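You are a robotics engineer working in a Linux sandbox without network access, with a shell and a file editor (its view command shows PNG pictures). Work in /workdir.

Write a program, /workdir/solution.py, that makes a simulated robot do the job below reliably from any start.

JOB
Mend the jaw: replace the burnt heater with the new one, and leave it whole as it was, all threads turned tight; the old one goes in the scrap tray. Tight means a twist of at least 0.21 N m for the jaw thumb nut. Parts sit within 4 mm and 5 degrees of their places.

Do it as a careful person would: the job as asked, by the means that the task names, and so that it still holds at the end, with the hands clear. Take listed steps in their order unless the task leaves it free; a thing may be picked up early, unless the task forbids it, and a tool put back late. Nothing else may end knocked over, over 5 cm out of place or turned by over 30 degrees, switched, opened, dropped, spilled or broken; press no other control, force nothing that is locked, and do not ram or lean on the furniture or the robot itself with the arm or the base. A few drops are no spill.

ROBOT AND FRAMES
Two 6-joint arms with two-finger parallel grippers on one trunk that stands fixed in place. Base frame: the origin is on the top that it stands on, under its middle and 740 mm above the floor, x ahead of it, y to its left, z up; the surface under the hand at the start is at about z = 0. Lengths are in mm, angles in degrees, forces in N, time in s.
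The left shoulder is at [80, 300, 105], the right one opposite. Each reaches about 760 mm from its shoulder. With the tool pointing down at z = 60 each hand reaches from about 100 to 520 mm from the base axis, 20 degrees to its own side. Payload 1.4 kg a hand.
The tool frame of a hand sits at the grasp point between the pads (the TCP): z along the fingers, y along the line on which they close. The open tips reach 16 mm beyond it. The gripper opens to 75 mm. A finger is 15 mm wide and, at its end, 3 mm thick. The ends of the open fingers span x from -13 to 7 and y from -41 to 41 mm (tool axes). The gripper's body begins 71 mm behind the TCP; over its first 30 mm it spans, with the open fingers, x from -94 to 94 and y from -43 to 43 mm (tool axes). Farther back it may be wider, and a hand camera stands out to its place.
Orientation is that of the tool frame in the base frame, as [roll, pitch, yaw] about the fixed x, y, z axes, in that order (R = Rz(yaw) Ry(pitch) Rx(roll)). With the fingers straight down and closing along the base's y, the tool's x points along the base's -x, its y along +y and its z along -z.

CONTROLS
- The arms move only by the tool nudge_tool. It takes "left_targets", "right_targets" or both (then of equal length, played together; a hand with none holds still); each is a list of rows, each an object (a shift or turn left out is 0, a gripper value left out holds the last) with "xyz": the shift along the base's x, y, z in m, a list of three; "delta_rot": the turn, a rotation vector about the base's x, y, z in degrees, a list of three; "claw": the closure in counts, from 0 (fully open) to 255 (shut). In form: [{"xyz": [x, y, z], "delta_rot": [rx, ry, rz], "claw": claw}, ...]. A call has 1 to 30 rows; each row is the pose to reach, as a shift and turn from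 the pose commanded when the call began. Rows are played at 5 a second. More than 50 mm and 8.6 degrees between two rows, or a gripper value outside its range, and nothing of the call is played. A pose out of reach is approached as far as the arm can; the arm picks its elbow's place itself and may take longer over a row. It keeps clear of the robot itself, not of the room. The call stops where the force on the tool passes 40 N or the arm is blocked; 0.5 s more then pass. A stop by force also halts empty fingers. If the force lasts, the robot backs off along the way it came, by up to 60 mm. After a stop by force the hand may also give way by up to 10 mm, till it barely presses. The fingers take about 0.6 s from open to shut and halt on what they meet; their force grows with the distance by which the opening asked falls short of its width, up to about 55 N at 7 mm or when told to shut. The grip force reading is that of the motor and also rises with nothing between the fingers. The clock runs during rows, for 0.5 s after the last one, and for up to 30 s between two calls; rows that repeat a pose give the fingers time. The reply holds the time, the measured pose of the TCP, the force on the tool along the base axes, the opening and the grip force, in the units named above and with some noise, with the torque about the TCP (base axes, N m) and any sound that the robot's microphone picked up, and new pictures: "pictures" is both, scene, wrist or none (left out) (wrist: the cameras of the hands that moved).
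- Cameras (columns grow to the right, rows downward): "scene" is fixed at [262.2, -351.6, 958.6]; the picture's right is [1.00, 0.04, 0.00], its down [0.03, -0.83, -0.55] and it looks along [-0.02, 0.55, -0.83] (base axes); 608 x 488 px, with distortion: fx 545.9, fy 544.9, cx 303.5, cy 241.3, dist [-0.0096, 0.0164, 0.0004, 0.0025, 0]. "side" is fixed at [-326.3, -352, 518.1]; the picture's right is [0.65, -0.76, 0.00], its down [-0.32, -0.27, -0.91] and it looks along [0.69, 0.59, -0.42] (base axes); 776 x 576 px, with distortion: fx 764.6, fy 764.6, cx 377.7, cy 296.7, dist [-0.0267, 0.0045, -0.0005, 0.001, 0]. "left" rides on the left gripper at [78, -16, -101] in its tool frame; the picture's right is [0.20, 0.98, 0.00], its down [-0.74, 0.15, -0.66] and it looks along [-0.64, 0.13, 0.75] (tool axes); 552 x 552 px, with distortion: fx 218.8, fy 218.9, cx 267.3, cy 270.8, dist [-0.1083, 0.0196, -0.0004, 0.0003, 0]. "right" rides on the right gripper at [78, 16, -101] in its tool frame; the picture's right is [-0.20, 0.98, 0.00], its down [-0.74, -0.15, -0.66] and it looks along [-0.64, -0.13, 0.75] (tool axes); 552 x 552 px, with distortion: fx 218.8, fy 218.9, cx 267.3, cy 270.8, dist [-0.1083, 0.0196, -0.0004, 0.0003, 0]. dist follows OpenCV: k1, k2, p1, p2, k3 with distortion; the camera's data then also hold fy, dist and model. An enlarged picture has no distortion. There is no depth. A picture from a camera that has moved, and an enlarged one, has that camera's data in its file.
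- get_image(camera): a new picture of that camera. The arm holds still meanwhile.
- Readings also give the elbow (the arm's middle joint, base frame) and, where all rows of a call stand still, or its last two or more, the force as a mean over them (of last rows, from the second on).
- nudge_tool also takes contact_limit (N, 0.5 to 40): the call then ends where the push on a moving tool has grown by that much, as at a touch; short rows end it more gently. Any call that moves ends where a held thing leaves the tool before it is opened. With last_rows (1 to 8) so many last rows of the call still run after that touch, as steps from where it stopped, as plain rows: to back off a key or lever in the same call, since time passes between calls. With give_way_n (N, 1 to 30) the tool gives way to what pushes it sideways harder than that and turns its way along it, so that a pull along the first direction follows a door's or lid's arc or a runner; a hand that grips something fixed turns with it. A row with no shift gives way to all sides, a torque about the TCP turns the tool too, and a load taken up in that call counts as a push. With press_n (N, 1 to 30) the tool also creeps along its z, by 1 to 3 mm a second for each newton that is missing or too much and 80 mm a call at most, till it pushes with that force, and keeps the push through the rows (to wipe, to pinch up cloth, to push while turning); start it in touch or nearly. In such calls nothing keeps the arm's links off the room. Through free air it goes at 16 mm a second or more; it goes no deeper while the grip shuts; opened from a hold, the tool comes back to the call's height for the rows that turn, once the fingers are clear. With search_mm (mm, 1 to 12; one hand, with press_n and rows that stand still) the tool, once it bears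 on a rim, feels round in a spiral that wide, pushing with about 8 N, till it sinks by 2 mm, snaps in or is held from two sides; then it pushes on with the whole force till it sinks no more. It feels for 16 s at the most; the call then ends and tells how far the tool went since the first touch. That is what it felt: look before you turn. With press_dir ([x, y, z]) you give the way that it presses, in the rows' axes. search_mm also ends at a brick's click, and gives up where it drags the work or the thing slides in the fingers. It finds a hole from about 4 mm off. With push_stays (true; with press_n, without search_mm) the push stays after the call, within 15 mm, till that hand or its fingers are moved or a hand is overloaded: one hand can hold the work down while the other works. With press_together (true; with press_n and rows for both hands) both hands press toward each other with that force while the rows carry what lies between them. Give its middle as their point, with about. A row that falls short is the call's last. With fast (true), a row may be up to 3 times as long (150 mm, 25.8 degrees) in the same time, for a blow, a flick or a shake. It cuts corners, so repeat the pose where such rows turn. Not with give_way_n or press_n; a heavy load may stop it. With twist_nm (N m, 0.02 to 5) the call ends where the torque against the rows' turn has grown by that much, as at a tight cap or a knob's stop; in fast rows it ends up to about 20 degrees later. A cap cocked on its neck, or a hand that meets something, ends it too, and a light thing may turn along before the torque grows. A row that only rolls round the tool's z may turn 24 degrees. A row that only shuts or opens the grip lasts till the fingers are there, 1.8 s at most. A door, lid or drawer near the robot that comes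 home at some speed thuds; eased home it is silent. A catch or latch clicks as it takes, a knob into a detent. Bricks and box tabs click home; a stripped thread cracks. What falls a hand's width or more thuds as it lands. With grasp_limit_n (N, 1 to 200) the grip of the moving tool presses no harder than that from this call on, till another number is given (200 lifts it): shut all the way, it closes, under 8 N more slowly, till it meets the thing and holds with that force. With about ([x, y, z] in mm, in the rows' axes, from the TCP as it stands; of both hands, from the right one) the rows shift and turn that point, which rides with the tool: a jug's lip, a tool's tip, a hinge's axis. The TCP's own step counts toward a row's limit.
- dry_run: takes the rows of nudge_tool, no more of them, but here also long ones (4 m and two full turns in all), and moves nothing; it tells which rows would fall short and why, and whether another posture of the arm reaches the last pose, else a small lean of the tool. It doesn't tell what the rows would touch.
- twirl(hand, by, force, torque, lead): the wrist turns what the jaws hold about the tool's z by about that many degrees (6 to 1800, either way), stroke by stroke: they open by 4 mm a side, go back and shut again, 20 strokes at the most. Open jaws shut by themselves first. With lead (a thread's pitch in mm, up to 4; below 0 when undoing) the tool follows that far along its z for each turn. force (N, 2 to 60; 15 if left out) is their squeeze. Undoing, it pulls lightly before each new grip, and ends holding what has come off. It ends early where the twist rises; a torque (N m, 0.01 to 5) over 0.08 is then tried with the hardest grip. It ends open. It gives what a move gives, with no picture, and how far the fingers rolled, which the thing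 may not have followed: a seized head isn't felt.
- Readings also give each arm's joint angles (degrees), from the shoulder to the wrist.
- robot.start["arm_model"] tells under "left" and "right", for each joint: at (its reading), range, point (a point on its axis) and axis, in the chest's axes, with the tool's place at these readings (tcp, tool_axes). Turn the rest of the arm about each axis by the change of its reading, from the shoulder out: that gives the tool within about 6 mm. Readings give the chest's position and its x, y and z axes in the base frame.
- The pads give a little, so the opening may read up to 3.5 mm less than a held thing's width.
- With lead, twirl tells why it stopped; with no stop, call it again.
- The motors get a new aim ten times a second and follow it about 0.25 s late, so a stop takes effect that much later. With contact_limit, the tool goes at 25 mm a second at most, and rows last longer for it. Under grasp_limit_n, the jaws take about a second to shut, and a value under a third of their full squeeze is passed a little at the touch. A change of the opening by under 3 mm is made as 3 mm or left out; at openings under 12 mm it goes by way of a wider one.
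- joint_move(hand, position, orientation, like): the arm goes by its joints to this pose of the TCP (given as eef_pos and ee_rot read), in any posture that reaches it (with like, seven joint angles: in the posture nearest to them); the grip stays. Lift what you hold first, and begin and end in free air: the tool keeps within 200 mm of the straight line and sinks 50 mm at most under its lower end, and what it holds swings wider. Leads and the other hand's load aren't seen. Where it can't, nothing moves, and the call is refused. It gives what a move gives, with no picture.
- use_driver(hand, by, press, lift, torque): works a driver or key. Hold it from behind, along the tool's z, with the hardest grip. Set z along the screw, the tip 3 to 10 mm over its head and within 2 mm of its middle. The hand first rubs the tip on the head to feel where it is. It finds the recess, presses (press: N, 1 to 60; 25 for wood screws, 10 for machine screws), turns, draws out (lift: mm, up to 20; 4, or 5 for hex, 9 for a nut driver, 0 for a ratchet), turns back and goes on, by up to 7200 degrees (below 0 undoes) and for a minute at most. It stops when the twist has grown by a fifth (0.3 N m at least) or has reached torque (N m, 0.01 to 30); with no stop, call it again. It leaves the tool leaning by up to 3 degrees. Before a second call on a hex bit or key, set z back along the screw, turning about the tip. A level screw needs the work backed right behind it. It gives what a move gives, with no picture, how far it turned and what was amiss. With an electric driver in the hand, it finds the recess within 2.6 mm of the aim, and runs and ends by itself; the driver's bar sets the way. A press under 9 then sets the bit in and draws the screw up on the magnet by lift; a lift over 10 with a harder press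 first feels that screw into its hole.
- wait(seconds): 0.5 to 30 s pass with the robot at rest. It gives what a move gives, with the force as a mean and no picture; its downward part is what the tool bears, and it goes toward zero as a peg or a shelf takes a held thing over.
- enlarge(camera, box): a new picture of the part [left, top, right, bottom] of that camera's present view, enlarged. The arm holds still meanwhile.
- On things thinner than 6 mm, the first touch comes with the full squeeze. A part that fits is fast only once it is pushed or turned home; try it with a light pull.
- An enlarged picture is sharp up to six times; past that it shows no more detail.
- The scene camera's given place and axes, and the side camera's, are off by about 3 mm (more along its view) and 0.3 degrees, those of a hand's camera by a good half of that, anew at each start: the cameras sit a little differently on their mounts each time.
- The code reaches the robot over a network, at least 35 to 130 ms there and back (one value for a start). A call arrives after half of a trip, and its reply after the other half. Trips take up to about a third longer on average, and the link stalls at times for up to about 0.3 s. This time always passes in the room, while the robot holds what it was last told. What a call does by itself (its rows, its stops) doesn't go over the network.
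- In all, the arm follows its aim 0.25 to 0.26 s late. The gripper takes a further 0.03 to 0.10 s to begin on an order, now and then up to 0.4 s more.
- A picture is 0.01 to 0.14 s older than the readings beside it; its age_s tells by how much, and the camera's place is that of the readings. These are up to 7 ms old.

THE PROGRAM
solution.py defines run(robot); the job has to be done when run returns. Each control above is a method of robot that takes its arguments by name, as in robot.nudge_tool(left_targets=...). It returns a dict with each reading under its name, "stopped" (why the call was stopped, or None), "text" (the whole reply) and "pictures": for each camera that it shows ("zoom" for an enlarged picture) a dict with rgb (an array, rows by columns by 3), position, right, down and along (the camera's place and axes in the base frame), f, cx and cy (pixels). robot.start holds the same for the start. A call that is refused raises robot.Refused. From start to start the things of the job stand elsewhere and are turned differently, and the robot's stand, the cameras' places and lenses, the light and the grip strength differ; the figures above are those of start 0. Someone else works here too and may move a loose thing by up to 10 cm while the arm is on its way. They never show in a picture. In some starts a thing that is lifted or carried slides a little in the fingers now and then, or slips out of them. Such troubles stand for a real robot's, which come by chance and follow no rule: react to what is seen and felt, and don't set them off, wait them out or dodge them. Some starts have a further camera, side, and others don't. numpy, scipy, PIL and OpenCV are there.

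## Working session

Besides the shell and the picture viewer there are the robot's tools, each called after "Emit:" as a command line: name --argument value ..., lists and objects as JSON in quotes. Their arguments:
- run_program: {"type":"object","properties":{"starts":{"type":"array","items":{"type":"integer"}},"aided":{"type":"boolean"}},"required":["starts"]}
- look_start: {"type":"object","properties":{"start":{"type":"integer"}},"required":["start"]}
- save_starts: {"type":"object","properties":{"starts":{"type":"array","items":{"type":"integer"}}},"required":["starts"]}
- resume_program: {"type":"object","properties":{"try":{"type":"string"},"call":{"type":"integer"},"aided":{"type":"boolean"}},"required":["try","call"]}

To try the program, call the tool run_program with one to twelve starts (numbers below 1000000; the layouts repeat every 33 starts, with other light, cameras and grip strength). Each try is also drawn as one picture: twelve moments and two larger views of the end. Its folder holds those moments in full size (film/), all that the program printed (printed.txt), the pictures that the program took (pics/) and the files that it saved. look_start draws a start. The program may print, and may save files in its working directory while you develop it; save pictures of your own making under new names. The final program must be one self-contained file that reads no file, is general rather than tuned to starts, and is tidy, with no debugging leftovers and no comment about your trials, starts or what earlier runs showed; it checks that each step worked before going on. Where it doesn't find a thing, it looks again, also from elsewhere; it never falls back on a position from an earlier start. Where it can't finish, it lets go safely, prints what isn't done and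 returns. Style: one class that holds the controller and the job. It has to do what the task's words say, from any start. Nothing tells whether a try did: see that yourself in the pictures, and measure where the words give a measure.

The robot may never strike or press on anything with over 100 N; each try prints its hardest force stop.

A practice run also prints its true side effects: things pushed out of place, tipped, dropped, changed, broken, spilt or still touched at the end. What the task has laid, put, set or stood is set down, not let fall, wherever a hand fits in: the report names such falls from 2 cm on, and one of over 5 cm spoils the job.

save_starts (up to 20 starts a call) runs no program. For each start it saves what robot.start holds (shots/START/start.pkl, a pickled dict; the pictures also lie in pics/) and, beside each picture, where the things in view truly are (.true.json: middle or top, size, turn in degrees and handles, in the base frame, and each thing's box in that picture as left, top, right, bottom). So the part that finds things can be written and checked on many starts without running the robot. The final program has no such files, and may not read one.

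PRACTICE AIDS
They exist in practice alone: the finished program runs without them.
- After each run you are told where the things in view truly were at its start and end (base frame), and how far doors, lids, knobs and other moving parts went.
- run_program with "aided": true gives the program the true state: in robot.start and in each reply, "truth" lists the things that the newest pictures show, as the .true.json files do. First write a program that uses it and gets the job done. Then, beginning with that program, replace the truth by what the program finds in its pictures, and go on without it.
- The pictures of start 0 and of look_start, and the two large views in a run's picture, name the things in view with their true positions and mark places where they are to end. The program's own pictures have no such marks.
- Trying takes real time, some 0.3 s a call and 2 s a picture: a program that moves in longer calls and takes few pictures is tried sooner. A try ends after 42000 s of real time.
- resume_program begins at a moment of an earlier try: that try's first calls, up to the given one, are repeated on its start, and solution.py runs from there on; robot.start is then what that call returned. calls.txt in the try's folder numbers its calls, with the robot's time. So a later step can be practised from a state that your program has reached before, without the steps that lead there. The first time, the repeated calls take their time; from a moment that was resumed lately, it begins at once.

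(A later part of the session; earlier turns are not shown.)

```bash
cd /workdir && cat src/4_vision.py src/5_arm.py
```

```text
# ------------------------------------------------------------------------------------------------ pictures

# support is the share of the visible outline that lies on edges in the picture, length how much of it shows,
# and firm the inverse covariance of the shift and turn in the shape's own axes.
Fit = namedtuple('Fit', 'pose support length firm')


def picture_of(data, camera):
    """A picture with its lens and the pose of its camera."""
    rgb = np.ascontiguousarray(data['rgb'][:, :, :3])
    return SimpleNamespace(rgb=rgb, tones=tones_of(rgb), pose=camera, size=np.array(rgb.shape[1::-1]),
                           focal=np.array([data['f'], data.get('fy', data['f'])], float),
                           centre=np.array([data['cx'], data['cy']], float), dist=data.get('dist', (0,) * 5))


def camera_of(data):
    return framed(data['position'], [data[axis] for axis in ('right', 'down', 'along')])


def tones_of(rgb):
    return np.log(cv2.GaussianBlur(rgb.astype(np.float32), (0, 0), 0.7) + 50)


def shrunk(picture, factor):
    size = np.round(picture.size / factor).astype(int)
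    rgb, scale = cv2.resize(picture.rgb, tuple(size), interpolation=cv2.INTER_AREA), size / picture.size
    return SimpleNamespace(rgb=rgb, tones=tones_of(rgb), pose=picture.pose, size=size, focal=picture.focal * scale,
                           centre=(picture.centre + 0.5) * scale - 0.5, dist=picture.dist)


def project(picture, points):
    """The pixels of points in the base frame; what is behind the camera lands far outside."""
    points = apply(inv(picture.pose), points)
    flat = points[..., :2] / np.maximum(points[..., 2:], 1e-3)
    x, y = flat[..., 0], flat[..., 1]
    k1, k2, p1, p2, k3 = picture.dist
    r2 = np.minimum(x * x + y * y, 6)
    skew = np.stack([2 * p1 * x * y + p2 * (r2 + 2 * x * x), p1 * (r2 + 2 * y * y) + 2 * p2 * x * y], axis=-1)
    bent = flat * (1 + r2 * (k1 + r2 * (k2 + r2 * k3)))[..., None] + np.clip(skew, -0.1, 0.1)
    return np.clip(bent * picture.focal + picture.centre, -1e4, 1e4)


def inside(picture, pixels, margin=3):
    return ((pixels > margin) & (pixels < picture.size - 1 - margin)).all(axis=-1)


def sample(image, pixels, border=cv2.BORDER_REPLICATE):
    return cv2.remap(image, pixels.astype(np.float32), None, cv2.INTER_LINEAR, borderMode=border)


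def colours_of(picture):
    """For each named colour a map: 1 where it shows, 0 where it is too dark to tell, else negative."""
    hue, saturation, value = cv2.split(cv2.cvtColor(cv2.GaussianBlur(picture.rgb, (0, 0), 0.6), cv2.COLOR_RGB2HSV))
    dark = value < 45
    shown = {'table': (hue > 55) & (hue < 96) & (saturation > 55) & (value > 30),
             'blue': (hue > 96) & (hue < 128) & (saturation > 90) & (value > 30),
             'red': ((hue < 7) | (hue > 170)) & (saturation > 140) & ~dark,
             'brass': (hue > 7) & (hue < 56) & (saturation > np.where(hue < 33, 145, 190)) & (value > 22),
             'pale': (saturation < 85) & (value > 95),
             'dark': (value < 70) & ((hue < 45) | (hue > 110) | (value < 25))}
    return {name: np.where(mask, 1, np.where(dark, 0, -0.5)).astype(np.float32) for name, mask in shown.items()}


def scan(picture, patches, middle, reach, count=4, cell=4):
    """The level places on the table, round middle, where these patches of colour match best, with their scores."""
    colours = colours_of(picture)
    rim = int(max(np.abs(points[:, :2]).max() for _, points in patches) * 1.5 / cell) + 1
    half = int(reach / cell)
    line = np.arange(-half - rim, half + rim + 1) * cell
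    ground = np.stack(np.meshgrid(line + middle[0], line + middle[1], [0.0], indexing='ij'), axis=-1)[:, :, 0]
    layers = [cv2.blur(sample(colours[colour], project(picture, ground + points[0, 2] * UP), cv2.BORDER_CONSTANT),
                       (2, 2) if cell > 2 else (3, 3)) / len(points) / len(patches) for colour, points in patches]
    yaws, side = range(0, 360, 6), 2 * half + 1
    scores = np.array([sum(layer[i:i + side, j:j + side] for layer, (_, points) in zip(layers, patches)
                           for i, j in np.round(apply(pose(turn=yaw * UP), points)[:, :2] / cell).astype(int) + rim)
                       for yaw in yaws])
    best, found = scores.max(axis=0), []
    for _ in range(count):
        i, j = np.unravel_index(best.argmax(), best.shape)
        found.append((float(best[i, j]), pose(ground[i + rim, j + rim], yaws[scores[:, i, j].argmax()] * UP)))
        cv2.circle(best, (int(j), int(i)), max(rim // 3, 5), -1, -1)
    return found


def likeness(picture, patches, T, others):
    """How well the patches of colour that are in view match, from -0.5 to 1."""
    colours, seen = colours_of(picture), []
    for colour, points in patches:
        points = apply(T, points)
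        pixels = project(picture, points)
        pixels = pixels[inside(picture, pixels) & ~hidden_by(others, points, picture.pose[:3, 3])].astype(int)
        seen += list(colours[colour][pixels[:, 1], pixels[:, 0]])
    return float(np.mean(seen)) if seen else 0.0


def outline(picture, shape, T, others):
    """The edge points that show: where they are on the shape, their pixels, directions across, and weights."""
    eye, rows = apply(inv(T), picture.pose[:3, 3]), shape.edges
    front1, front2 = (((eye - rows[:, :3]) * rows[:, k:k + 3]).sum(1) > 0 for k in (6, 9))
    rows = rows[((front1 != front2) | (front1 & (rows[:, 12] > 0))) & (rows[:, 13] > 0)]
    rows = rows[inside(picture, project(picture, apply(T, rows[:, :3])))]
    rows = rows[~hidden_by(others, apply(T, rows[:, :3]), picture.pose[:3, 3])]
    rows = rows[~hidden_by(shape, rows[:, :3], eye)]
    pixels = project(picture, apply(T, rows[:, :3]))
    along = project(picture, apply(T, rows[:, :3] + rows[:, 3:6] * rows[:, 14:])) - pixels
    length = np.linalg.norm(along, axis=1) + 1e-9
    return rows[:, :3], pixels, along[:, ::-1] * (1, -1) / length[:, None], rows[:, 13] * np.minimum(length, 6) / 4


def colour_steps(picture, pixels, across, reach):
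    """Offsets and strengths of the steps in colour on short lines across an outline."""
    offsets = np.arange(-reach - 2, reach + 3)
    lines = pixels[:, None] + offsets[None, :, None] * across[:, None]
    profile = sum(sample(picture.tones, lines + k * across[:, None, ::-1] * (1, -1)) for k in (-1.5, 0, 1.5)) / 3
    slope = np.linalg.norm(profile[:, 2:] - profile[:, :-2], axis=2)
    before, here, after = slope[:, :-2], slope[:, 1:-1], slope[:, 2:]
    peak = (here >= before) & (here > after)
    exact = offsets[2:-2] + np.where(peak, 0.5 * (before - after) / np.minimum(before - 2 * here + after, -1e-9), 0)
    return exact, np.where(peak, here ** 2 / (here ** 2 + 0.15 ** 2), 0)


def ridges_of(picture):
    """For each of eight directions, a blurred map of the edges that face that way."""
    smooth = cv2.GaussianBlur(picture.tones, (0, 0), 0.8)
    dx, dy = (cv2.Sobel(smooth, cv2.CV_32F, *order, scale=0.25) for order in ((1, 0), (0, 1)))
    xx, yy, xy = (dx * dx).sum(2), (dy * dy).sum(2), (dx * dy).sum(2)
    strength = (xx + yy) / (cv2.GaussianBlur(xx + yy, (0, 0), 2.5) * 2 + 0.12 ** 2)
    angle = np.arctan2(2 * xy, xx - yy)
    ridges = np.array([cv2.GaussianBlur(strength * np.exp(4 * (np.cos(angle - k * math.pi / 4) - 1)), (0, 0), 1.6)
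                       for k in range(8)])
    return ridges - 0.6 * ridges.mean(axis=0)


def refine(picture, shape, T, guess, spread, others, widths=(4, 3, 2, 1.4, 1, 1)):
    """Draws a shape from pose T onto the nearest edges; spread is how far from guess it may be, in its own axes."""
    middle, spread = pose(shape.edges[:, :3].mean(axis=0)), np.asarray(spread, float)
    for width in widths:
        points, pixels, across, weight = outline(picture, shape, T, others)
        if len(points) < 8:
            return Fit(T, 0.0, 0.0, np.diag(spread ** -2))
        offset, strength = colour_steps(picture, pixels, across, int(3 * width + 1))
        nudged = (T @ middle @ pose(*np.split(step, 2)) @ inv(middle) for step in np.eye(6) / 100)
        slopes = np.stack([((project(picture, apply(U, points)) - pixels) * across).sum(1) * 100 for U in nudged], 1)
        away, step, rows = gap(np.eye(4), inv(guess @ middle) @ T @ middle), np.zeros(6), np.arange(len(points))
        for _ in range(6):
            match = strength * np.exp(-0.5 * ((offset - (slopes @ step)[:, None]) / width) ** 2)
            best = match.argmax(axis=1)
            trust = weight * match[rows, best] / (4 * width ** 2)
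            firm = slopes.T @ (slopes * trust[:, None]) + np.diag(spread ** -2)
            step = np.linalg.solve(firm, slopes.T @ (trust * offset[rows, best]) - away / spread ** 2)
        T = T @ middle @ pose(*np.split(step, 2)) @ inv(middle)
    return Fit(T, float(weight @ match[rows, best] / weight.sum()), weight.sum(), firm)


def merit(fit):
    return fit.support * fit.length ** 0.4


def fit_shape(picture, shape, guess, slack, spread, others=NOTHING):
    """Slides a shape's outline over the picture by up to slack mm, and refines the best places."""
    eye, middle = picture.pose[:3, 3], apply(guess, shape.edges[:, :3].mean(axis=0))
    view = (middle - eye) / norm(middle - eye)
    per_mm = picture.focal[0] / max((middle - eye) @ picture.pose[:3, 2], 30)
    coarse = shrunk(picture, np.clip(slack * per_mm / 16, 1, 3))
    per_mm *= coarse.size[0] / picture.size[0]
    reach = int(slack * per_mm) + 2
    points, _, across, weight = (part[::len(part) // 350 + 1] for part in outline(coarse, shape, guess, others))
    ridges = np.pad(ridges_of(coarse), ((0, 0), (2 * reach,) * 2, (2 * reach,) * 2))
    ways = np.round(np.arctan2(across[:, 1], across[:, 0]) * 8 / math.pi).astype(int) % 8
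    places = []
    for turn, depth in itertools.product((0, -3, 3) if slack > 9 else (0,), (0, -0.5, 0.5) if len(points) else ()):
        trial = pose(middle + view * depth * slack, view * turn) @ pose(-middle) @ guess
        corners = np.clip(project(coarse, apply(trial, points)).round().astype(int) + reach,
                          0, coarse.size + 2 * reach - 1)
        score = sum(w * ridges[k, v:v + 2 * reach + 1, u:u + 2 * reach + 1]
                    for (u, v), k, w in zip(corners, ways, weight))
        tops = sorted(np.argwhere(score == cv2.dilate(score, np.ones((7, 7)))), key=lambda top: -score[tuple(top)])
        places += [(score[v, u], pose(picture.pose[:3, :2] @ (u - reach, v - reach) / per_mm) @ trial)
                   for v, u in tops[:2]]
    starts = [guess] + [trial for _, trial in sorted(places, key=lambda place: -place[0])[:3]]
    best = max((refine(coarse, shape, T, guess, spread, others, (3, 2, 1.4, 1)) for T in starts), key=merit)
    return refine(picture, shape, best.pose, guess, spread, others, (2.5, 1.6, 1, 1))


def zoom_box(picture, shape, T, slack):
    """The part of a picture that holds the shape and some room round it, or None if it is out of view."""
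    points = apply(T, shape.edges[::4, :3])
    pixels = project(picture, points)
    keep = inside(picture, pixels)
    if keep.mean() < 0.25:
        return None
    per_mm = picture.focal[0] / np.linalg.norm(points[keep] - picture.pose[:3, 3], axis=1)[:, None]
    low, high = (pixels[keep] - slack * per_mm - 4).min(axis=0), (pixels[keep] + slack * per_mm + 4).max(axis=0)
    half = np.minimum(max((high - low).max() / 2, 60 * per_mm.mean(), 45), picture.size / 2)
    middle = np.clip((low + high) / 2, half, picture.size - half)
    return [int(side) for side in (*(middle - half), *(middle + half))]


# ------------------------------------------------------------------------------------------------ the arm

# How far off the readings may be: the joints' zeros, their sag, the place and heading of the arm's foot,
# the seat of the hand, and last the play that changes from one pose to the next.
ERROR_SPREAD = np.r_[[2] * 6, [1.5] * 4, 7, 7, 3, 0.5, [0.6] * 3, [0.25] * 3, [0.6] * 3, [0.2] * 3]


def arm_of(start, hand):
    model, chest = start['arm_model'][hand], framed(start['chest position'], start['chest axes'])
    used = np.flatnonzero(np.linalg.norm(model['axis'], axis=1) > 0.5)
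    at, limits, axes, points = (np.array(model[key], float)[used] for key in ('at', 'range', 'axis', 'point'))
    limits[2, 0] = max(limits[2, 0], 28)  # the elbow is never stretched out
    return SimpleNamespace(used=used, at=at, limits=limits, axes=axes @ chest[:3, :3].T, points=apply(chest, points),
                           tool=chest @ framed(model['tcp'], model['tool_axes']))


def reading_of(readings, hand):
    turn = Rotation.from_euler('xyz', readings[f'{hand}_ee_rot'], degrees=True)
    return pose(readings[f'{hand}_eef_pos'], turn.as_rotvec(degrees=True))


def forward(arm, angles):
    """The tool's pose at these joint angles, and its shift and turn for a degree of each joint."""
    T, axes, points = np.eye(4), [], []
    for axis, point, angle in zip(arm.axes, arm.points, angles - arm.at):
        axes.append(T[:3, :3] @ axis)
        points.append(apply(T, point))
        T = T @ pose(point, axis * angle) @ pose(-point)
    T = T @ arm.tool
    return T, np.vstack([np.radians(np.cross(axes, T[:3, 3] - points)).T, np.transpose(axes)])


def outward(arm, T):
    """The bearing of a pose from the arm's foot."""
    return bearing(T[:3, 3] - arm.points[0])


def heading(arm, T):
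    """Which way the hand faces, counted on from straight outward so that the wrist can follow."""
    return outward(arm, T) + wrap(bearing(T[:, 1]) - 90 - outward(arm, T))


def inverse(arm, target):
    """The joint angles for this pose, and how many degrees they keep from their limits (below zero: out of reach)."""
    angles = arm.at.copy()
    swing = outward(arm, target) - outward(arm, arm.tool)
    angles[0] += swing * arm.axes[0, 2]
    angles[5] += (heading(arm, target) - heading(arm, arm.tool) - swing) * arm.axes[5, 2]
    for _ in range(12):
        T, slopes = forward(arm, angles)
        miss = gap(T, target)
        if norm(miss) < 0.3:
            return angles, float(np.minimum(angles - arm.limits[:, 0], arm.limits[:, 1] - angles).min())
        step = np.linalg.solve(slopes.T @ slopes + 1e-3 * np.eye(6), slopes.T @ miss)
        angles = angles + step * min(1, 30 / np.abs(step).max())
    return angles, -90.0


def error_terms(arm, angles):
    """How each of the unknown errors shifts and turns the true hand away from its reading."""
    T, slopes = forward(arm, angles)
    weight_at = T[:3, :3] @ (-44, 0, -130)
    load = -np.degrees(slopes[2] + np.radians(np.cross(slopes[3:].T, weight_at))[:, 2]) / 300
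    swivel = np.r_[np.radians(np.cross(UP, T[:3, 3] - arm.tool[:3, 3])), UP]
    return np.column_stack([slopes, (slopes * load)[:, 1:5], np.eye(6)[:, :3], swivel,
                            np.kron(np.eye(2), T[:3, :3]), np.eye(6)])


def between(arm, start, end, mm, degrees):
    """Poses on the way from start to end, at most so far apart, with the wrist rolling the way that it can."""
    roll = (heading(arm, end) - heading(arm, start)) * UP
    rest = gap(stepped(start, np.r_[0, 0, 0, roll]), end)
    count = math.ceil(max(norm(rest[:3]) / mm, (norm(roll) + norm(rest[3:])) / degrees, 1e-6))
    return [stepped(stepped(start, np.r_[0, 0, 0, roll] * k / count), rest * k / count) for k in range(1, count + 1)]
```

```bash
cd /workdir && sed -n 1,330p src/6_job.py
```

```text
# ------------------------------------------------------------------------------------------------ the job

HANDS = ('left', 'right')
LEVEL = (20, 20, 1.5, 0.4, 0.4, 12)  # how free a thing on the table is in a picture from afar
STROKE = 210

# How each loose part is held: the gripped point, the width there, the opening of the fingers and their squeeze.
Grip = namedtuple('Grip', 'point width opening squeeze')
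GRIPS = {'bar': Grip((0, 0, 22.5), 13.5, 34, 50),
         **{name: Grip((0, 0, 0), 12.2, 28, 50) for name in ('burnt heater', 'new heater')},
         **{name: Grip((0, 0, 19), 27.4, 42, 35) for name in STUDS}}


class JawMender:
    """Controls the arm and does the job. A step that has to be begun anew raises InterruptedError."""

    def __init__(self, robot):
        self.robot, self.readings = robot, robot.start
        self.lenses = {name: picture_of(data, camera_of(data)) for name, data in robot.start['pictures'].items()}
        self.mounts = {hand: inv(reading_of(robot.start, hand)) @ self.lenses[hand].pose for hand in HANDS}
        self.hand = self.arm = self.reading = None
        self.eye = np.eye(4)
        self.errors, self.doubt = np.zeros(len(ERROR_SPREAD)), np.diag(ERROR_SPREAD ** 2)
        self.places = {}
        self.held = self.in_hand = None

    # ---------------------------------------------------------------- where the hand is

    def opening(self):
        return self.readings[f'{self.hand}_gripper_width']

    def terms(self):
        return error_terms(self.arm, np.array(self.readings[f'{self.hand}_joint angles'])[self.arm.used])

    def tool(self):
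        """The true pose of the hand, as far as it is known."""
        return stepped(self.reading, self.terms() @ self.errors)

    def aim(self, target):
        """The reading at which the hand truly is at the target, and the joints' margin there."""
        reading = stepped(target, -self.terms() @ self.errors)
        angles, margin = inverse(self.arm, reading)
        return stepped(target, -error_terms(self.arm, angles) @ self.errors), margin

    def place_of(self, name):
        return self.tool() @ self.in_hand if name == self.held else self.places[name]

    def things(self, *but):
        """All that stands about, as one shape."""
        return union(TRUNK, *(placed(KINDS[name].shape, T) for name, T in self.places.items() if name not in but))

    def body(self, opening=None):
        """The hand with what it holds, in the tool's axes."""
        load = placed(KINDS[self.held].shape, self.in_hand) if self.held else NOTHING
        return union(hand_shape(opening or self.opening()), CAMERA, load)

    # ---------------------------------------------------------------- moving

    def send(self, steps, claw=None, **options):
        """Plays shifts and turns counted from the present pose; tells whether the call was stopped."""
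        rows = [{'xyz': list(step[:3] / 1000), 'delta_rot': list(step[3:])} for step in steps]
        if claw is not None:
            rows[0]['claw'] = round(255 * (1 - claw / 75))
        self.readings = self.robot.nudge_tool(**{f'{self.hand}_targets': rows}, **options)
        self.reading = reading_of(self.readings, self.hand)
        if self.held and claw is None and self.opening() < GRIPS[self.held].width - 6:
            name = self.held
            self.places[name], self.held = self.place_of(name), None
            raise InterruptedError(f'the {name} slipped from the fingers')
        return bool(self.readings['stopped'])

    def follow(self, waypoints, mm=30, **options):
        """Moves through true poses in rows of so many mm; tells whether the arm was stopped on the way."""
        waypoints = [self.tool(), *waypoints]
        path = [T for ends in zip(waypoints, waypoints[1:]) for T in between(self.arm, *ends, mm, 7.5)]
        for first in range(0, len(path), 30):
            now = self.reading
            if self.send([gap(now, self.aim(T)[0]) for T in path[first:first + 30]], **options):
                return True
        return False

    def settle(self, target, within=0.6):
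        """Moves straight to a pose nearby and takes out what the soft joints leave over."""
        for _ in range(3):
            if norm(gap(self.tool(), target)) < within:
                break
            if self.follow([target], mm=12):
                raise InterruptedError('the hand met something')

    def leant(self, T):
        """This pose, with the fingers leaning outward by as much as the wrist needs to get there."""
        axis = pose(turn=outward(self.arm, T) * UP)[:3, 1]
        poses = (stepped(T, np.r_[0, 0, 0, -lean * axis]) for lean in range(0, 46, 3))
        return next((U for U in poses if self.aim(U)[1] > 1), T)

    def travel(self, target):
        """Goes to a pose, no higher over the things than it takes to keep clear of them."""
        start, body, things = self.tool(), self.body(), self.things()
        needed = min(14, *(clearance(placed(body, T), things) - 1 for T in (start, target)))
        for height in max(start[2, 3], target[2, 3]) + np.arange(0, 150, 10):
            ends = [raised(T, height - T[2, 3]) for T in (start, target)]
            way = [self.leant(T) for T in (ends[0], *between(self.arm, *ends, 25, 14))]
            if all(clearance(placed(body, T), things, needed + 1) >= needed for T in way):
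                break
        if self.follow([*way, target]):
            raise InterruptedError('the arm was stopped on its way')
        self.settle(target, within=2)

    def rise(self, by):
        self.follow([self.leant(raised(self.tool(), by))], mm=6)

    def lower(self, target, beyond):
        """Feels its way down to a pose and so much beyond it; tells how far above the pose it came to rest."""
        for limit in (6, 10):
            stopped = self.follow([raised(target, -beyond)], mm=2, contact_limit=limit)
            short = self.tool()[2, 3] - target[2, 3]
            if not stopped or short < 2.5:
                break
        return short

    def roll(self, by, rise=0, rate=22, **options):
        """Turns the hand about the upright through its fingers; tells whether it was stopped."""
        start, axis = self.tool(), -self.reading[:3, 2]
        origin, count = self.aim(start)[0], math.ceil(abs(by) / rate)
        steps = [np.r_[0, 0, rise, 0, 0, by] * k / count for k in range(1, count + 1)]
        return self.send([np.r_[gap(origin, self.aim(stepped(start, step))[0])[:3], axis * step[5]] for step in steps],
                         **options)

    def open(self, width):
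        if self.held:
            self.places[self.held], self.held = self.place_of(self.held), None
        self.send([np.zeros(6)], claw=width)

    def shut(self, name, squeeze=None):
        """Shuts the fingers on a part and checks by their opening that they have it."""
        grip = GRIPS[name]
        self.send([np.zeros(6)], claw=0, grasp_limit_n=squeeze or grip.squeeze)
        if abs(self.opening() - grip.width) > 3:
            raise InterruptedError(f'the fingers missed the {name}')
        self.held, self.in_hand = name, centred(inv(self.tool()) @ self.places.pop(name))

    # ---------------------------------------------------------------- looking

    def shoot(self, camera, part=None):
        reply = self.robot.enlarge(camera=camera, box=part) if part else self.robot.get_image(camera=camera)
        data = reply['pictures']['zoom' if part else camera]
        if camera != self.hand:
            return picture_of(data, camera_of(data))
        self.reading = camera_of(data) @ inv(self.mounts[camera])
        return picture_of(data, self.tool() @ self.eye @ self.mounts[camera])

    def zoom(self, camera, shape, T, slack):
        """An enlarged picture of a shape, or None where it would be out of view."""
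        lens = self.lenses[camera]
        if camera == self.hand:
            lens.pose = self.tool() @ self.eye @ self.mounts[camera]
        part = zoom_box(lens, shape, T, slack)
        return part and self.shoot(camera, part)

    def in_the_way(self, *but):
        """All that may hide the named things from a camera."""
        if not self.hand:
            return self.things(*but)
        load = placed(KINDS[self.held].shape, self.in_hand) if self.held not in (None, *but) else NOTHING
        return union(self.things(*but), placed(union(hand_shape(self.opening()), load), self.tool()))

    def calibrate_eye(self):
        """Measures where the hand's camera truly sits, from where it sees the open fingers."""
        fingers = hand_shape(self.opening())
        picture = self.zoom(self.hand, edges_of(fingers), self.tool(), 6)
        fit = fit_shape(picture, fingers, self.tool(), 7, (5, 5, 5, 0.2, 0.2, 0.2))
        if fit.support > 0.6:
            self.eye = inv(fit.pose) @ self.tool() @ self.eye
        return fit.support > 0.6

    def take_fix(self, slack=6, parts=None):
        """Learns from a picture of the jaw where the hand truly is; tells whether the jaw was made out."""
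        jaw = self.places['jaw']
        parts = [name for name in parts or ('bar',) if self.is_home(name)]
        landmark = union(JAW.shape, *(placed(KINDS[name].shape, inv(jaw) @ self.places[name]) for name in parts))
        picture = self.zoom(self.hand, landmark, jaw, slack + 4)
        if not picture:
            return False
        spread = np.r_[[slack] * 3, [1 + slack / 6] * 3]
        fit = fit_shape(picture, landmark, jaw, slack, spread, self.in_the_way('jaw', *parts))
        if fit.support < 0.55 or fit.length < 200:
            return False
        tool, terms = self.tool(), self.terms()
        lever = np.kron(np.eye(2), jaw[:3, :3])
        lever[:3, 3:] = np.radians(np.cross(jaw[:3, :3].T, tool[:3, 3] - apply(jaw, landmark.edges[:, :3].mean(0)))).T
        noise = lever @ np.linalg.inv(fit.firm) @ lever.T + np.diag([0.1] * 3 + [0.04] * 3) ** 2
        seen = gap(tool, jaw @ inv(fit.pose) @ tool) + self.errors[-6:]
        self.errors[-6:] = self.doubt[-6:] = self.doubt[:, -6:] = 0
        self.doubt[-6:, -6:] = np.diag(ERROR_SPREAD[-6:] ** 2)
        gain = self.doubt @ terms.T @ np.linalg.inv(terms @ self.doubt @ terms.T + noise)
        self.errors += gain @ seen
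        self.doubt -= gain @ terms @ self.doubt
        return True

    def measure(self, name, slack=5):
        """Measures a thing near the place where it is thought to be; tells whether it is there."""
        kind = KINDS[name]
        picture = self.zoom(self.hand, kind.shape, self.place_of(name), slack + 3)
        if not picture:
            return False
        if kind is NUT:
            spread = slack, slack, slack, 2, 2, 0.01
        elif name == self.held:
            spread = slack, 0.3, 1.5, 0.1, 1.5, 0.2
        else:
            spread = (slack, slack, 0.03, 0.01, 0.02, 5) if kind.shape is HEATER else (slack, slack, 2, 0.1, 0.2, 5)
        others = self.in_the_way(name)
        fit = fit_shape(picture, kind.shape, self.place_of(name), slack, spread, others)
        if fit.support < 0.33 or likeness(picture, kind.patches, fit.pose, others) < 0:
            return False
        if name == self.held:
            self.in_hand = inv(self.tool()) @ fit.pose
        else:
            self.places[name] = fit.pose
        return True

    def spot(self, kind, camera):
        """The pose of a big thing anywhere in a camera's view, or None."""
        others, fits = self.in_the_way(), []
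        for score, place in scan(self.shoot(camera), kind.patches, (300, 0), 520, count=2):
            picture = score > 0.25 and self.zoom(camera, kind.shape, place, 30)
            if picture:
                spread = LEVEL if camera not in HANDS else (25, 25, 12, 4, 4, 12)
                fit = max((fit_shape(picture, kind.shape, place @ pose(turn=yaw * UP), 22, spread, others)
                           for yaw in (0, 180)), key=merit)
                if fit.support > 0.5 and likeness(picture, kind.patches, fit.pose, others) > 0.3:
                    return fit.pose
        return None

    def viewpoints(self):
        """Names one camera after another, and moves the hand on to other look-outs."""
        fixed = [camera for camera in self.lenses if camera not in HANDS]
        yield from fixed
        if not self.hand:
            yield from HANDS
            return
        jaw = self.places['jaw']
        for x, yaw in ((0, 0), (-120, 25), (120, -25), (-220, 60), (220, -60), (0, 90), (0, -90)):
            point = apply(jaw, (x, -90, 150))
            self.travel(self.leant(hand_pose(point, bearing(point - self.arm.points[0]) + yaw)))
            yield self.hand
            yield from fixed

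    def find(self, name, kind):
        for camera in self.viewpoints():
            place = self.spot(kind, camera)
            if place is not None:
                self.places[name] = levelled(place)
                return
        raise RuntimeError(f'the {name} was not found')

    # ---------------------------------------------------------------- picking up and putting down

    def home(self, name):
        """The pose of a part in the whole jaw."""
        return self.places['jaw'] @ pose((*STUDS[name], NUT_Z) if name in STUDS
                                         else BAR_Z * UP if name == 'bar' else GROOVE_Z * UP)

    def is_home(self, name, mm=3, degrees=3):
        if name not in self.places:
            return False
        home, place = self.home(name), self.places[name]
        axis = 2 if name in STUDS else 0
        return norm(gap(home, place)[:3]) < mm and slant(home[:3, axis], place[:3, axis]) < degrees

    def awkwardness(self, T, body, things):
        """How tight it is for the arm and the hand at this pose and a little above it; inf if it can't be done."""
        margin = min(self.aim(T)[1], self.aim(raised(T, 30))[1])
        if margin < 2:
            return math.inf
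        room = clearance(placed(body, T), things, 15)
        return math.inf if room < 0 else max(0, 15 - margin) / 2 + (15 - room) / 2

    def choose_grasp(self, name, goals):
        """The grasp, in the part's axes, that suits both its present place and one of the goals."""
        grip, here, things = GRIPS[name], self.places[name], self.things(name)
        body = union(hand_shape(grip.opening), CAMERA)
        ways = itertools.product(range(0, 360, 15), (0,)) if name in STUDS else itertools.product((0, 180), (0, 10, 20, 30))
        options = []
        for yaw, lean in ways:
            grasp = hand_pose(grip.point, yaw, lean)
            cost = self.awkwardness(here @ grasp, body, things) + lean / 8
            if name in STUDS:
                cost += abs(heading(self.arm, here @ grasp) - outward(self.arm, here)) / 60
            elif cost < math.inf:
                cost += min(self.awkwardness(goal @ grasp, body, things) + extra for extra, goal in goals)
            options.append((cost, grasp))
        cost, grasp = min(options, key=lambda option: option[0])
        if cost == math.inf:
            raise RuntimeError(f'the {name} lies where the hand cannot take it')
        return grasp

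    def choose_goal(self, goals):
        """The one of the goals for the held part that suits the arm best."""
        body, things = union(hand_shape(GRIPS[self.held].opening), CAMERA), self.things()
        best = math.inf, None
        for extra, goal in sorted(goals, key=lambda option: option[0]):
            if extra < best[0]:
                cost = extra + self.awkwardness(goal @ inv(self.in_hand), body, things)
                best = min(best, (cost, goal), key=lambda option: option[0])
        if best[1] is None:
            raise RuntimeError(f'there is no way to put the {self.held} down')
        return best[1]

    def near_jaw(self):
        return norm((self.tool() - self.places['jaw'])[:2, 3]) < 90

    def pick(self, name, goals):
        """Takes a part up, in a grasp that suits its goals."""
        grasp = self.choose_grasp(name, goals)
        self.open(GRIPS[name].opening)
        self.travel(self.leant(raised(self.places[name] @ grasp, 40)))
        for slack, height in ((15, 18), (4, 0)):
            if self.near_jaw():
                self.take_fix()
            elif name == 'new heater' and self.measure('rest', slack + 8):
                self.places[name] = self.places['rest'] @ ON_REST
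            if not self.measure(name, slack):
                raise InterruptedError(f'the {name} is not where it was')
            target = self.places[name] @ grasp
            self.settle(raised(target, height or 12))
        if self.lower(target, 0) > 3:
            raise InterruptedError(f'the fingers met something above the {name}')
        self.shut(name)
        self.rise(32)
```

```bash
cd /workdir && sed -n 331,700p src/6_job.py; cat mk; cat dev/harness.py; cat dev/s_all.py; cat dev/ed.py
```

```text
    def hold_over(self, goal, height, within):
        """Brings the held part over its goal, by what the camera sees of both."""
        for _ in range(4):
            self.settle(raised(goal, height) @ inv(self.in_hand), within / 2)
            if self.near_jaw():
                self.take_fix()
            if not self.measure(self.held):
                self.measure(self.held, 12)
            if norm(gap(self.place_of(self.held), raised(goal, height))[[0, 1, 5]]) < within:
                break

    def put(self, goal, height, within, beyond):
        """Sets the held part down from so high above its goal, lets go and looks at it."""
        name = self.held
        self.travel(self.leant(raised(goal, height + 12) @ inv(self.in_hand)))
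        self.hold_over(goal, height + 12, 3)
        if within < 3:
            self.hold_over(goal, height, within)
        if self.lower(goal @ inv(self.in_hand), beyond) > 7:
            self.rise(height)
            raise InterruptedError(f'the {name} did not go down')
        self.open(GRIPS[name].opening)
        self.places[name] = goal
        self.rise(30)
        if self.near_jaw():
            self.take_fix()
        if not self.measure(name, 8):
            raise InterruptedError(f'the {name} is not where it was put')

    def free_places(self, name):
        """Places on the table in front of the jaw where a part has room, each with its cost."""
        jaw, things, here = self.places['jaw'], self.things(name), self.place_of(name)
        if name in STUDS and self.is_home('bar'):
            things = union(things, placed(BAR.shape, jaw @ pose((0, -110, 0))))
        places = []
        for x, y in itertools.product(range(-200, 201, 25), (-110, -130, -155, -180)):
            place = jaw @ pose((x, y, 0))
            room = clearance(placed(KINDS[name].shape, place), things, 45)
            if room > 25 and norm((place[:3, 3] - self.arm.points[0])[:2]) > 170:
                places.append((norm((place - here)[:2, 3]) / 40 + (45 - room) / 4, place))
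        return sorted(places, key=lambda option: option[0])[:8]

    def spun(self, goals):
        """The goals of a held nut, turned about its axis so that the hand faces this way and that."""
        now = heading(self.arm, self.tool()) - bearing(self.place_of(self.held)[:, 0])
        return [(cost + abs(yaw) / 60, pose(goal[:3, 3], (outward(self.arm, goal) + yaw - now) * UP))
                for cost, goal in goals for yaw in range(-90, 91, 30)]

    # ---------------------------------------------------------------- the threads

    def nut_height(self, name):
        return (self.place_of(name) - self.home(name))[2, 3]

    def over_nut(self, name, yaw):
        """The hand's pose on a nut that is on its stud, facing so far from straight outward."""
        home = self.home(name)
        return hand_pose(apply(home, GRIPS[name].point) + self.nut_height(name) * UP, outward(self.arm, home) + yaw)

    def straddle(self, name, yaw):
        """Puts the open fingers round a nut on its stud, and measures how high the nut stands."""
        if norm(gap(self.tool(), self.over_nut(name, yaw))[:3]) > 8:
            self.open(GRIPS[name].opening)
            self.travel(self.leant(raised(self.over_nut(name, yaw), 32)))
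            self.take_fix(10)
            self.settle(raised(self.over_nut(name, yaw), 20))
        else:
            self.open(GRIPS[name].opening)
            if norm(self.errors) and self.doubtful():
                self.take_fix()
            self.roll(heading(self.arm, self.over_nut(name, yaw)) - heading(self.arm, self.tool()))
        self.settle(self.over_nut(name, yaw), within=1.5)
        self.take_fix()
        if not self.measure(name) or norm((self.places[name] - self.home(name))[:2, 3]) > 4:
            raise InterruptedError(f'the {name} is not on its stud')
        self.settle(self.over_nut(name, yaw), within=1)

    def doubtful(self):
        """Whether the hand's place is poorly known at this pose."""
        terms = self.terms()[:3, :-6]
        return np.trace(terms @ self.doubt[:-6, :-6] @ terms.T) > 0.7 ** 2

    def unscrew(self, name):
        """Turns a nut until a light pull lifts it off its stud; ends holding it."""
        for _ in range(25):
            self.straddle(name, -STROKE / 2)
            height = self.nut_height(name)
            self.shut(name)
            self.roll(STROKE, rise=PITCH * STROKE / 360)
            if height > 6:
                before = self.tool()
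                self.follow([raised(before, 9)], mm=1.5, contact_limit=9)
                if self.measure(name, 8) and self.nut_height(name) > height + 5:
                    self.rise(12)
                    return
                self.follow([before])
        raise RuntimeError(f'the {name} does not come off')

    # ---------------------------------------------------------------- the steps

    def survey(self):
        self.find('jaw', CLOSED_JAW)
        for name in ('bar', 'burnt heater', *STUDS):
            self.places[name] = self.home(name)
        arms = {hand: arm_of(self.robot.start, hand) for hand in HANDS}
        self.hand = min(HANDS, key=lambda hand: norm(arms[hand].points[0] - self.places['jaw'][:3, 3]))
        self.arm, self.reading = arms[self.hand], reading_of(self.readings, self.hand)
        self.calibrate_eye()
        point = apply(self.places['jaw'], (0, -15, 130))
        self.travel(self.leant(hand_pose(point, bearing(point - self.arm.points[0]))))
        if not self.take_fix(30, parts=('bar', 'burnt heater', *STUDS)):
            raise RuntimeError('the jaw cannot be made out from the hand')
        self.find('rest', FULL_REST)
        self.places['new heater'] = self.places['rest'] @ ON_REST
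        self.find('tray', TRAY)

    def take_nut_off(self, name):
        self.unscrew(name)
        self.put(self.choose_goal(self.spun(self.free_places(name))), 8, 3, 8)

    def take_bar_off(self):
        self.pick('bar', self.free_places('bar'))
        self.put(self.choose_goal(self.free_places('bar')), 8, 3, 8)

    def in_tray(self):
        return [(0, self.places['tray'] @ pose(turn=yaw * UP) @ pose((-25, 0, 11.5))) for yaw in (0, 180)]

    def scrap_heater(self):
        self.pick('burnt heater', self.in_tray())
        goal = self.choose_goal(self.in_tray())
        self.travel(self.leant(raised(goal, 55) @ inv(self.in_hand)))
        if not self.measure('tray', 25):
            self.find('tray', TRAY)
        self.put(self.choose_goal(self.in_tray()), 35, 3, 8)

    def fit_heater(self):
        goal = self.home('new heater') @ pose((1.3, 0, 0))
        self.pick('new heater', [(0, goal)])
        self.put(goal, 12, 1, 3)

    def fit_bar(self):
        goal = self.home('bar')
        self.pick('bar', [(0, goal)])
        self.put(goal, 27, 0.7, 3)

    def steps(self):
        return [('survey',), ('take_nut_off', 'first nut'), ('take_nut_off', 'second nut'), ('take_bar_off',),
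                ('scrap_heater',), ('fit_heater',), ('fit_bar',)]
#!/usr/bin/env python3
"""mk final | mk SCRIPT [RUN STEP [LAST]]"""
import sys,glob,pickle,base64,zlib,os
src=''.join(open(f).read() for f in sorted(glob.glob('/workdir/src/[1-9]_*.py')))
a=sys.argv[1:]
if a[0]!='final':
    state=None; calls=0; first=0; last=int(a[3]) if len(a)>3 else 99
    if len(a)>1 and a[1]!='-':
        d=glob.glob(f'/workdir/runs/{a[1]}*')[0]; first=a[2]
        calls,st=pickle.load(open(f'{d}/ckpt_{first}.pkl','rb')); state=base64.b64encode(zlib.compress(pickle.dumps(st))).decode()
        print('resume',d[9:],'call',calls); first=int(first) if first.isdigit() else 0
    traced='spot calibrate_eye choose_grasp choose_goal travel pick put hold_over lower straddle unscrew find seek screw_on tighten stand_up'.split()
    src+=f'\n\nSTATE={state!r}\nCALLS0={calls}\nFIRST,LAST={first},{last}\nTRACED={traced}\n'+open('/workdir/dev/harness.py').read()+open(f'/workdir/dev/s_{a[0]}.py').read()
open('/workdir/solution.py','w').write(src); compile(src,'solution.py','exec'); os.system('date')


# ================================================================ development harness (not in the final program)
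import base64, pickle, time, traceback, zlib
np.set_printoptions(precision=2, suppress=True, linewidth=250)
FITS = []
_fit_shape = fit_shape
def fit_shape(picture, shape, guess, slack, spread, others=NOTHING):
    fit = _fit_shape(picture, shape, guess, slack, spread, others)
    p = {k: v for k, v in vars(picture).items() if k not in ('rgb', 'tones')}
    FITS.append(dict(jpg=cv2.imencode('.jpg', picture.rgb, [1, 93])[1], p=p, shape=(shape.edges.astype(np.float32), shape.solids), guess=guess, slack=slack, spread=spread, others=[(a.astype(np.float32), b, c) for a, b, c in others.solids], fit=tuple(fit), tag=DEV.tag))
    DEV.last = f'[fit {len(FITS)-1} sup {fit.support:.2f} len {fit.length:.0f} d {gap(guess, fit.pose)}]'
    return fit
_likeness = likeness
def likeness(*a):
    v = _likeness(*a); DEV.last += f' like {v:.2f}'; return v
DEV = SimpleNamespace(tag='', last='', calls=CALLS0, lines=[], pics=0)
def log(*a):
    DEV.lines.append(' '.join(str(x) for x in a))
class Proxy:
    def __init__(s, robot): s._r = robot; s.start = robot.start; s.Refused = robot.Refused
    def __getattr__(s, name):
        def call(**k):
            r = getattr(s._r, name)(**k); DEV.calls += 1; DEV.pics += name in ('enlarge', 'get_image')
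            return r
        return call
class Dev(JawMender):
    def J(s, T):
        U = inv(s.places['jaw']) @ T if 'jaw' in s.places else T
        return U
    def where(s):
        U = s.J(s.tool()); r = s.readings; h = s.hand
        return f"#{DEV.calls} t{r['clock']} J{U[:3,3]} z{U[:2,2]*57.3} yaw {bearing(U[:,1])-90:.1f} F{r[h+'_force']} Tz {r[h+'_torque'][2]} w{s.opening()} g{r[h+'_grasp_force']}"
    def send(s, steps, claw=None, **o):
        try: return super().send(steps, claw, **o)
        finally:
            note = [l for l in s.readings['text'].split('\n') if not l.startswith(('left_', 'right_', 'chest', 'clock')) and 'joints allow' not in l]
            log('   ', len(steps), 'rows', steps[-1], '' if claw is None else f'claw {claw}', o or '', '->', s.where(), *[n[:200] for n in note])
    def take_fix(s, *a, **k):
        before = s.tool(); DEV.tag = 'fix'; DEV.last = ''; ok = super().take_fix(*a, **k)
        log('  fix', ok, DEV.last, 'change', gap(before, s.tool())); return ok
    def measure(s, name, *a, **k):
        DEV.tag = name; DEV.last = ''; ok = super().measure(name, *a, **k)
        log('  measure', name, ok, DEV.last, 'J', gap(np.eye(4), s.J(s.place_of(name))), f'in hand {s.in_hand[:3,3]}' if s.held == name else ''); return ok
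def traced(name):
    def method(s, *a, **k):
        log(' >', name, *[x for x in a if isinstance(x, (str, int, float))]); DEV.last = ''; DEV.tag = name
        out = getattr(JawMender, name)(s, *a, **k)
        if name in ('spot', 'calibrate_eye'): log(' <', name, DEV.last, gap(np.eye(4), s.eye if name != 'spot' or out is None else out))
        if name == 'choose_grasp': log(' < grasp', gap(np.eye(4), out), 'lean', slant(-out[:3, 2]))
        if name == 'lower': log(' < short', round(out, 2))
        return out
    setattr(Dev, name, method)
for _n in TRACED: hasattr(JawMender, _n) and traced(_n)
def run(robot):
    job = Dev(Proxy(robot)) if STATE is None else Dev.__new__(Dev)
    if STATE is not None:
        vars(job).update(pickle.loads(zlib.decompress(base64.b64decode(STATE)))); job.robot = Proxy(robot); job.readings = job.robot.wait(seconds=0.5); job.reading = reading_of(job.readings, job.hand)
    def checkpoint(k):
        state = {a: b for a, b in vars(job).items() if a not in ('robot', 'readings')}
        state['lenses'] = {c: SimpleNamespace(**{a: b for a, b in vars(l).items() if a not in ('rgb', 'tones')}) for c, l in job.lenses.items()}
        pickle.dump((DEV.calls, state), open(f'ckpt_{k}.pkl', 'wb'))
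    t0 = time.time()
    try:
        script(job, checkpoint)
    except BaseException:
        log(traceback.format_exc()); print(traceback.format_exc()[-1200:])
    finally:
        open('trace.txt', 'w').write('\n'.join(DEV.lines)); pickle.dump(FITS, open('fits.pkl', 'wb'))
        print('calls', DEV.calls, 'pics', DEV.pics, 'clock', job.readings['clock'], 'real', round(time.time() - t0))
def script(job, checkpoint):
    for k, (name, *args) in enumerate(job.steps()):
        if FIRST <= k <= LAST:
            log('==', k, name, *args); getattr(job, name)(*args); checkpoint(k + 1); print('done', name, *args, DEV.calls)
def sub(path, old, new, count=1):
    p='/workdir/src/'+path; s=open(p).read()
    assert s.count(old)>=1, ('missing', old[:70])
    assert count!=1 or s.count(old)==1, ('ambiguous', old[:70])
    open(p,'w').write(s.replace(old,new))
def cut(path, start, end, new):
    p='/workdir/src/'+path; s=open(p).read(); a=s.index(start); b=s.index(end,a+1) if end else len(s)
    open(p,'w').write(s[:a]+new+s[b:])
```

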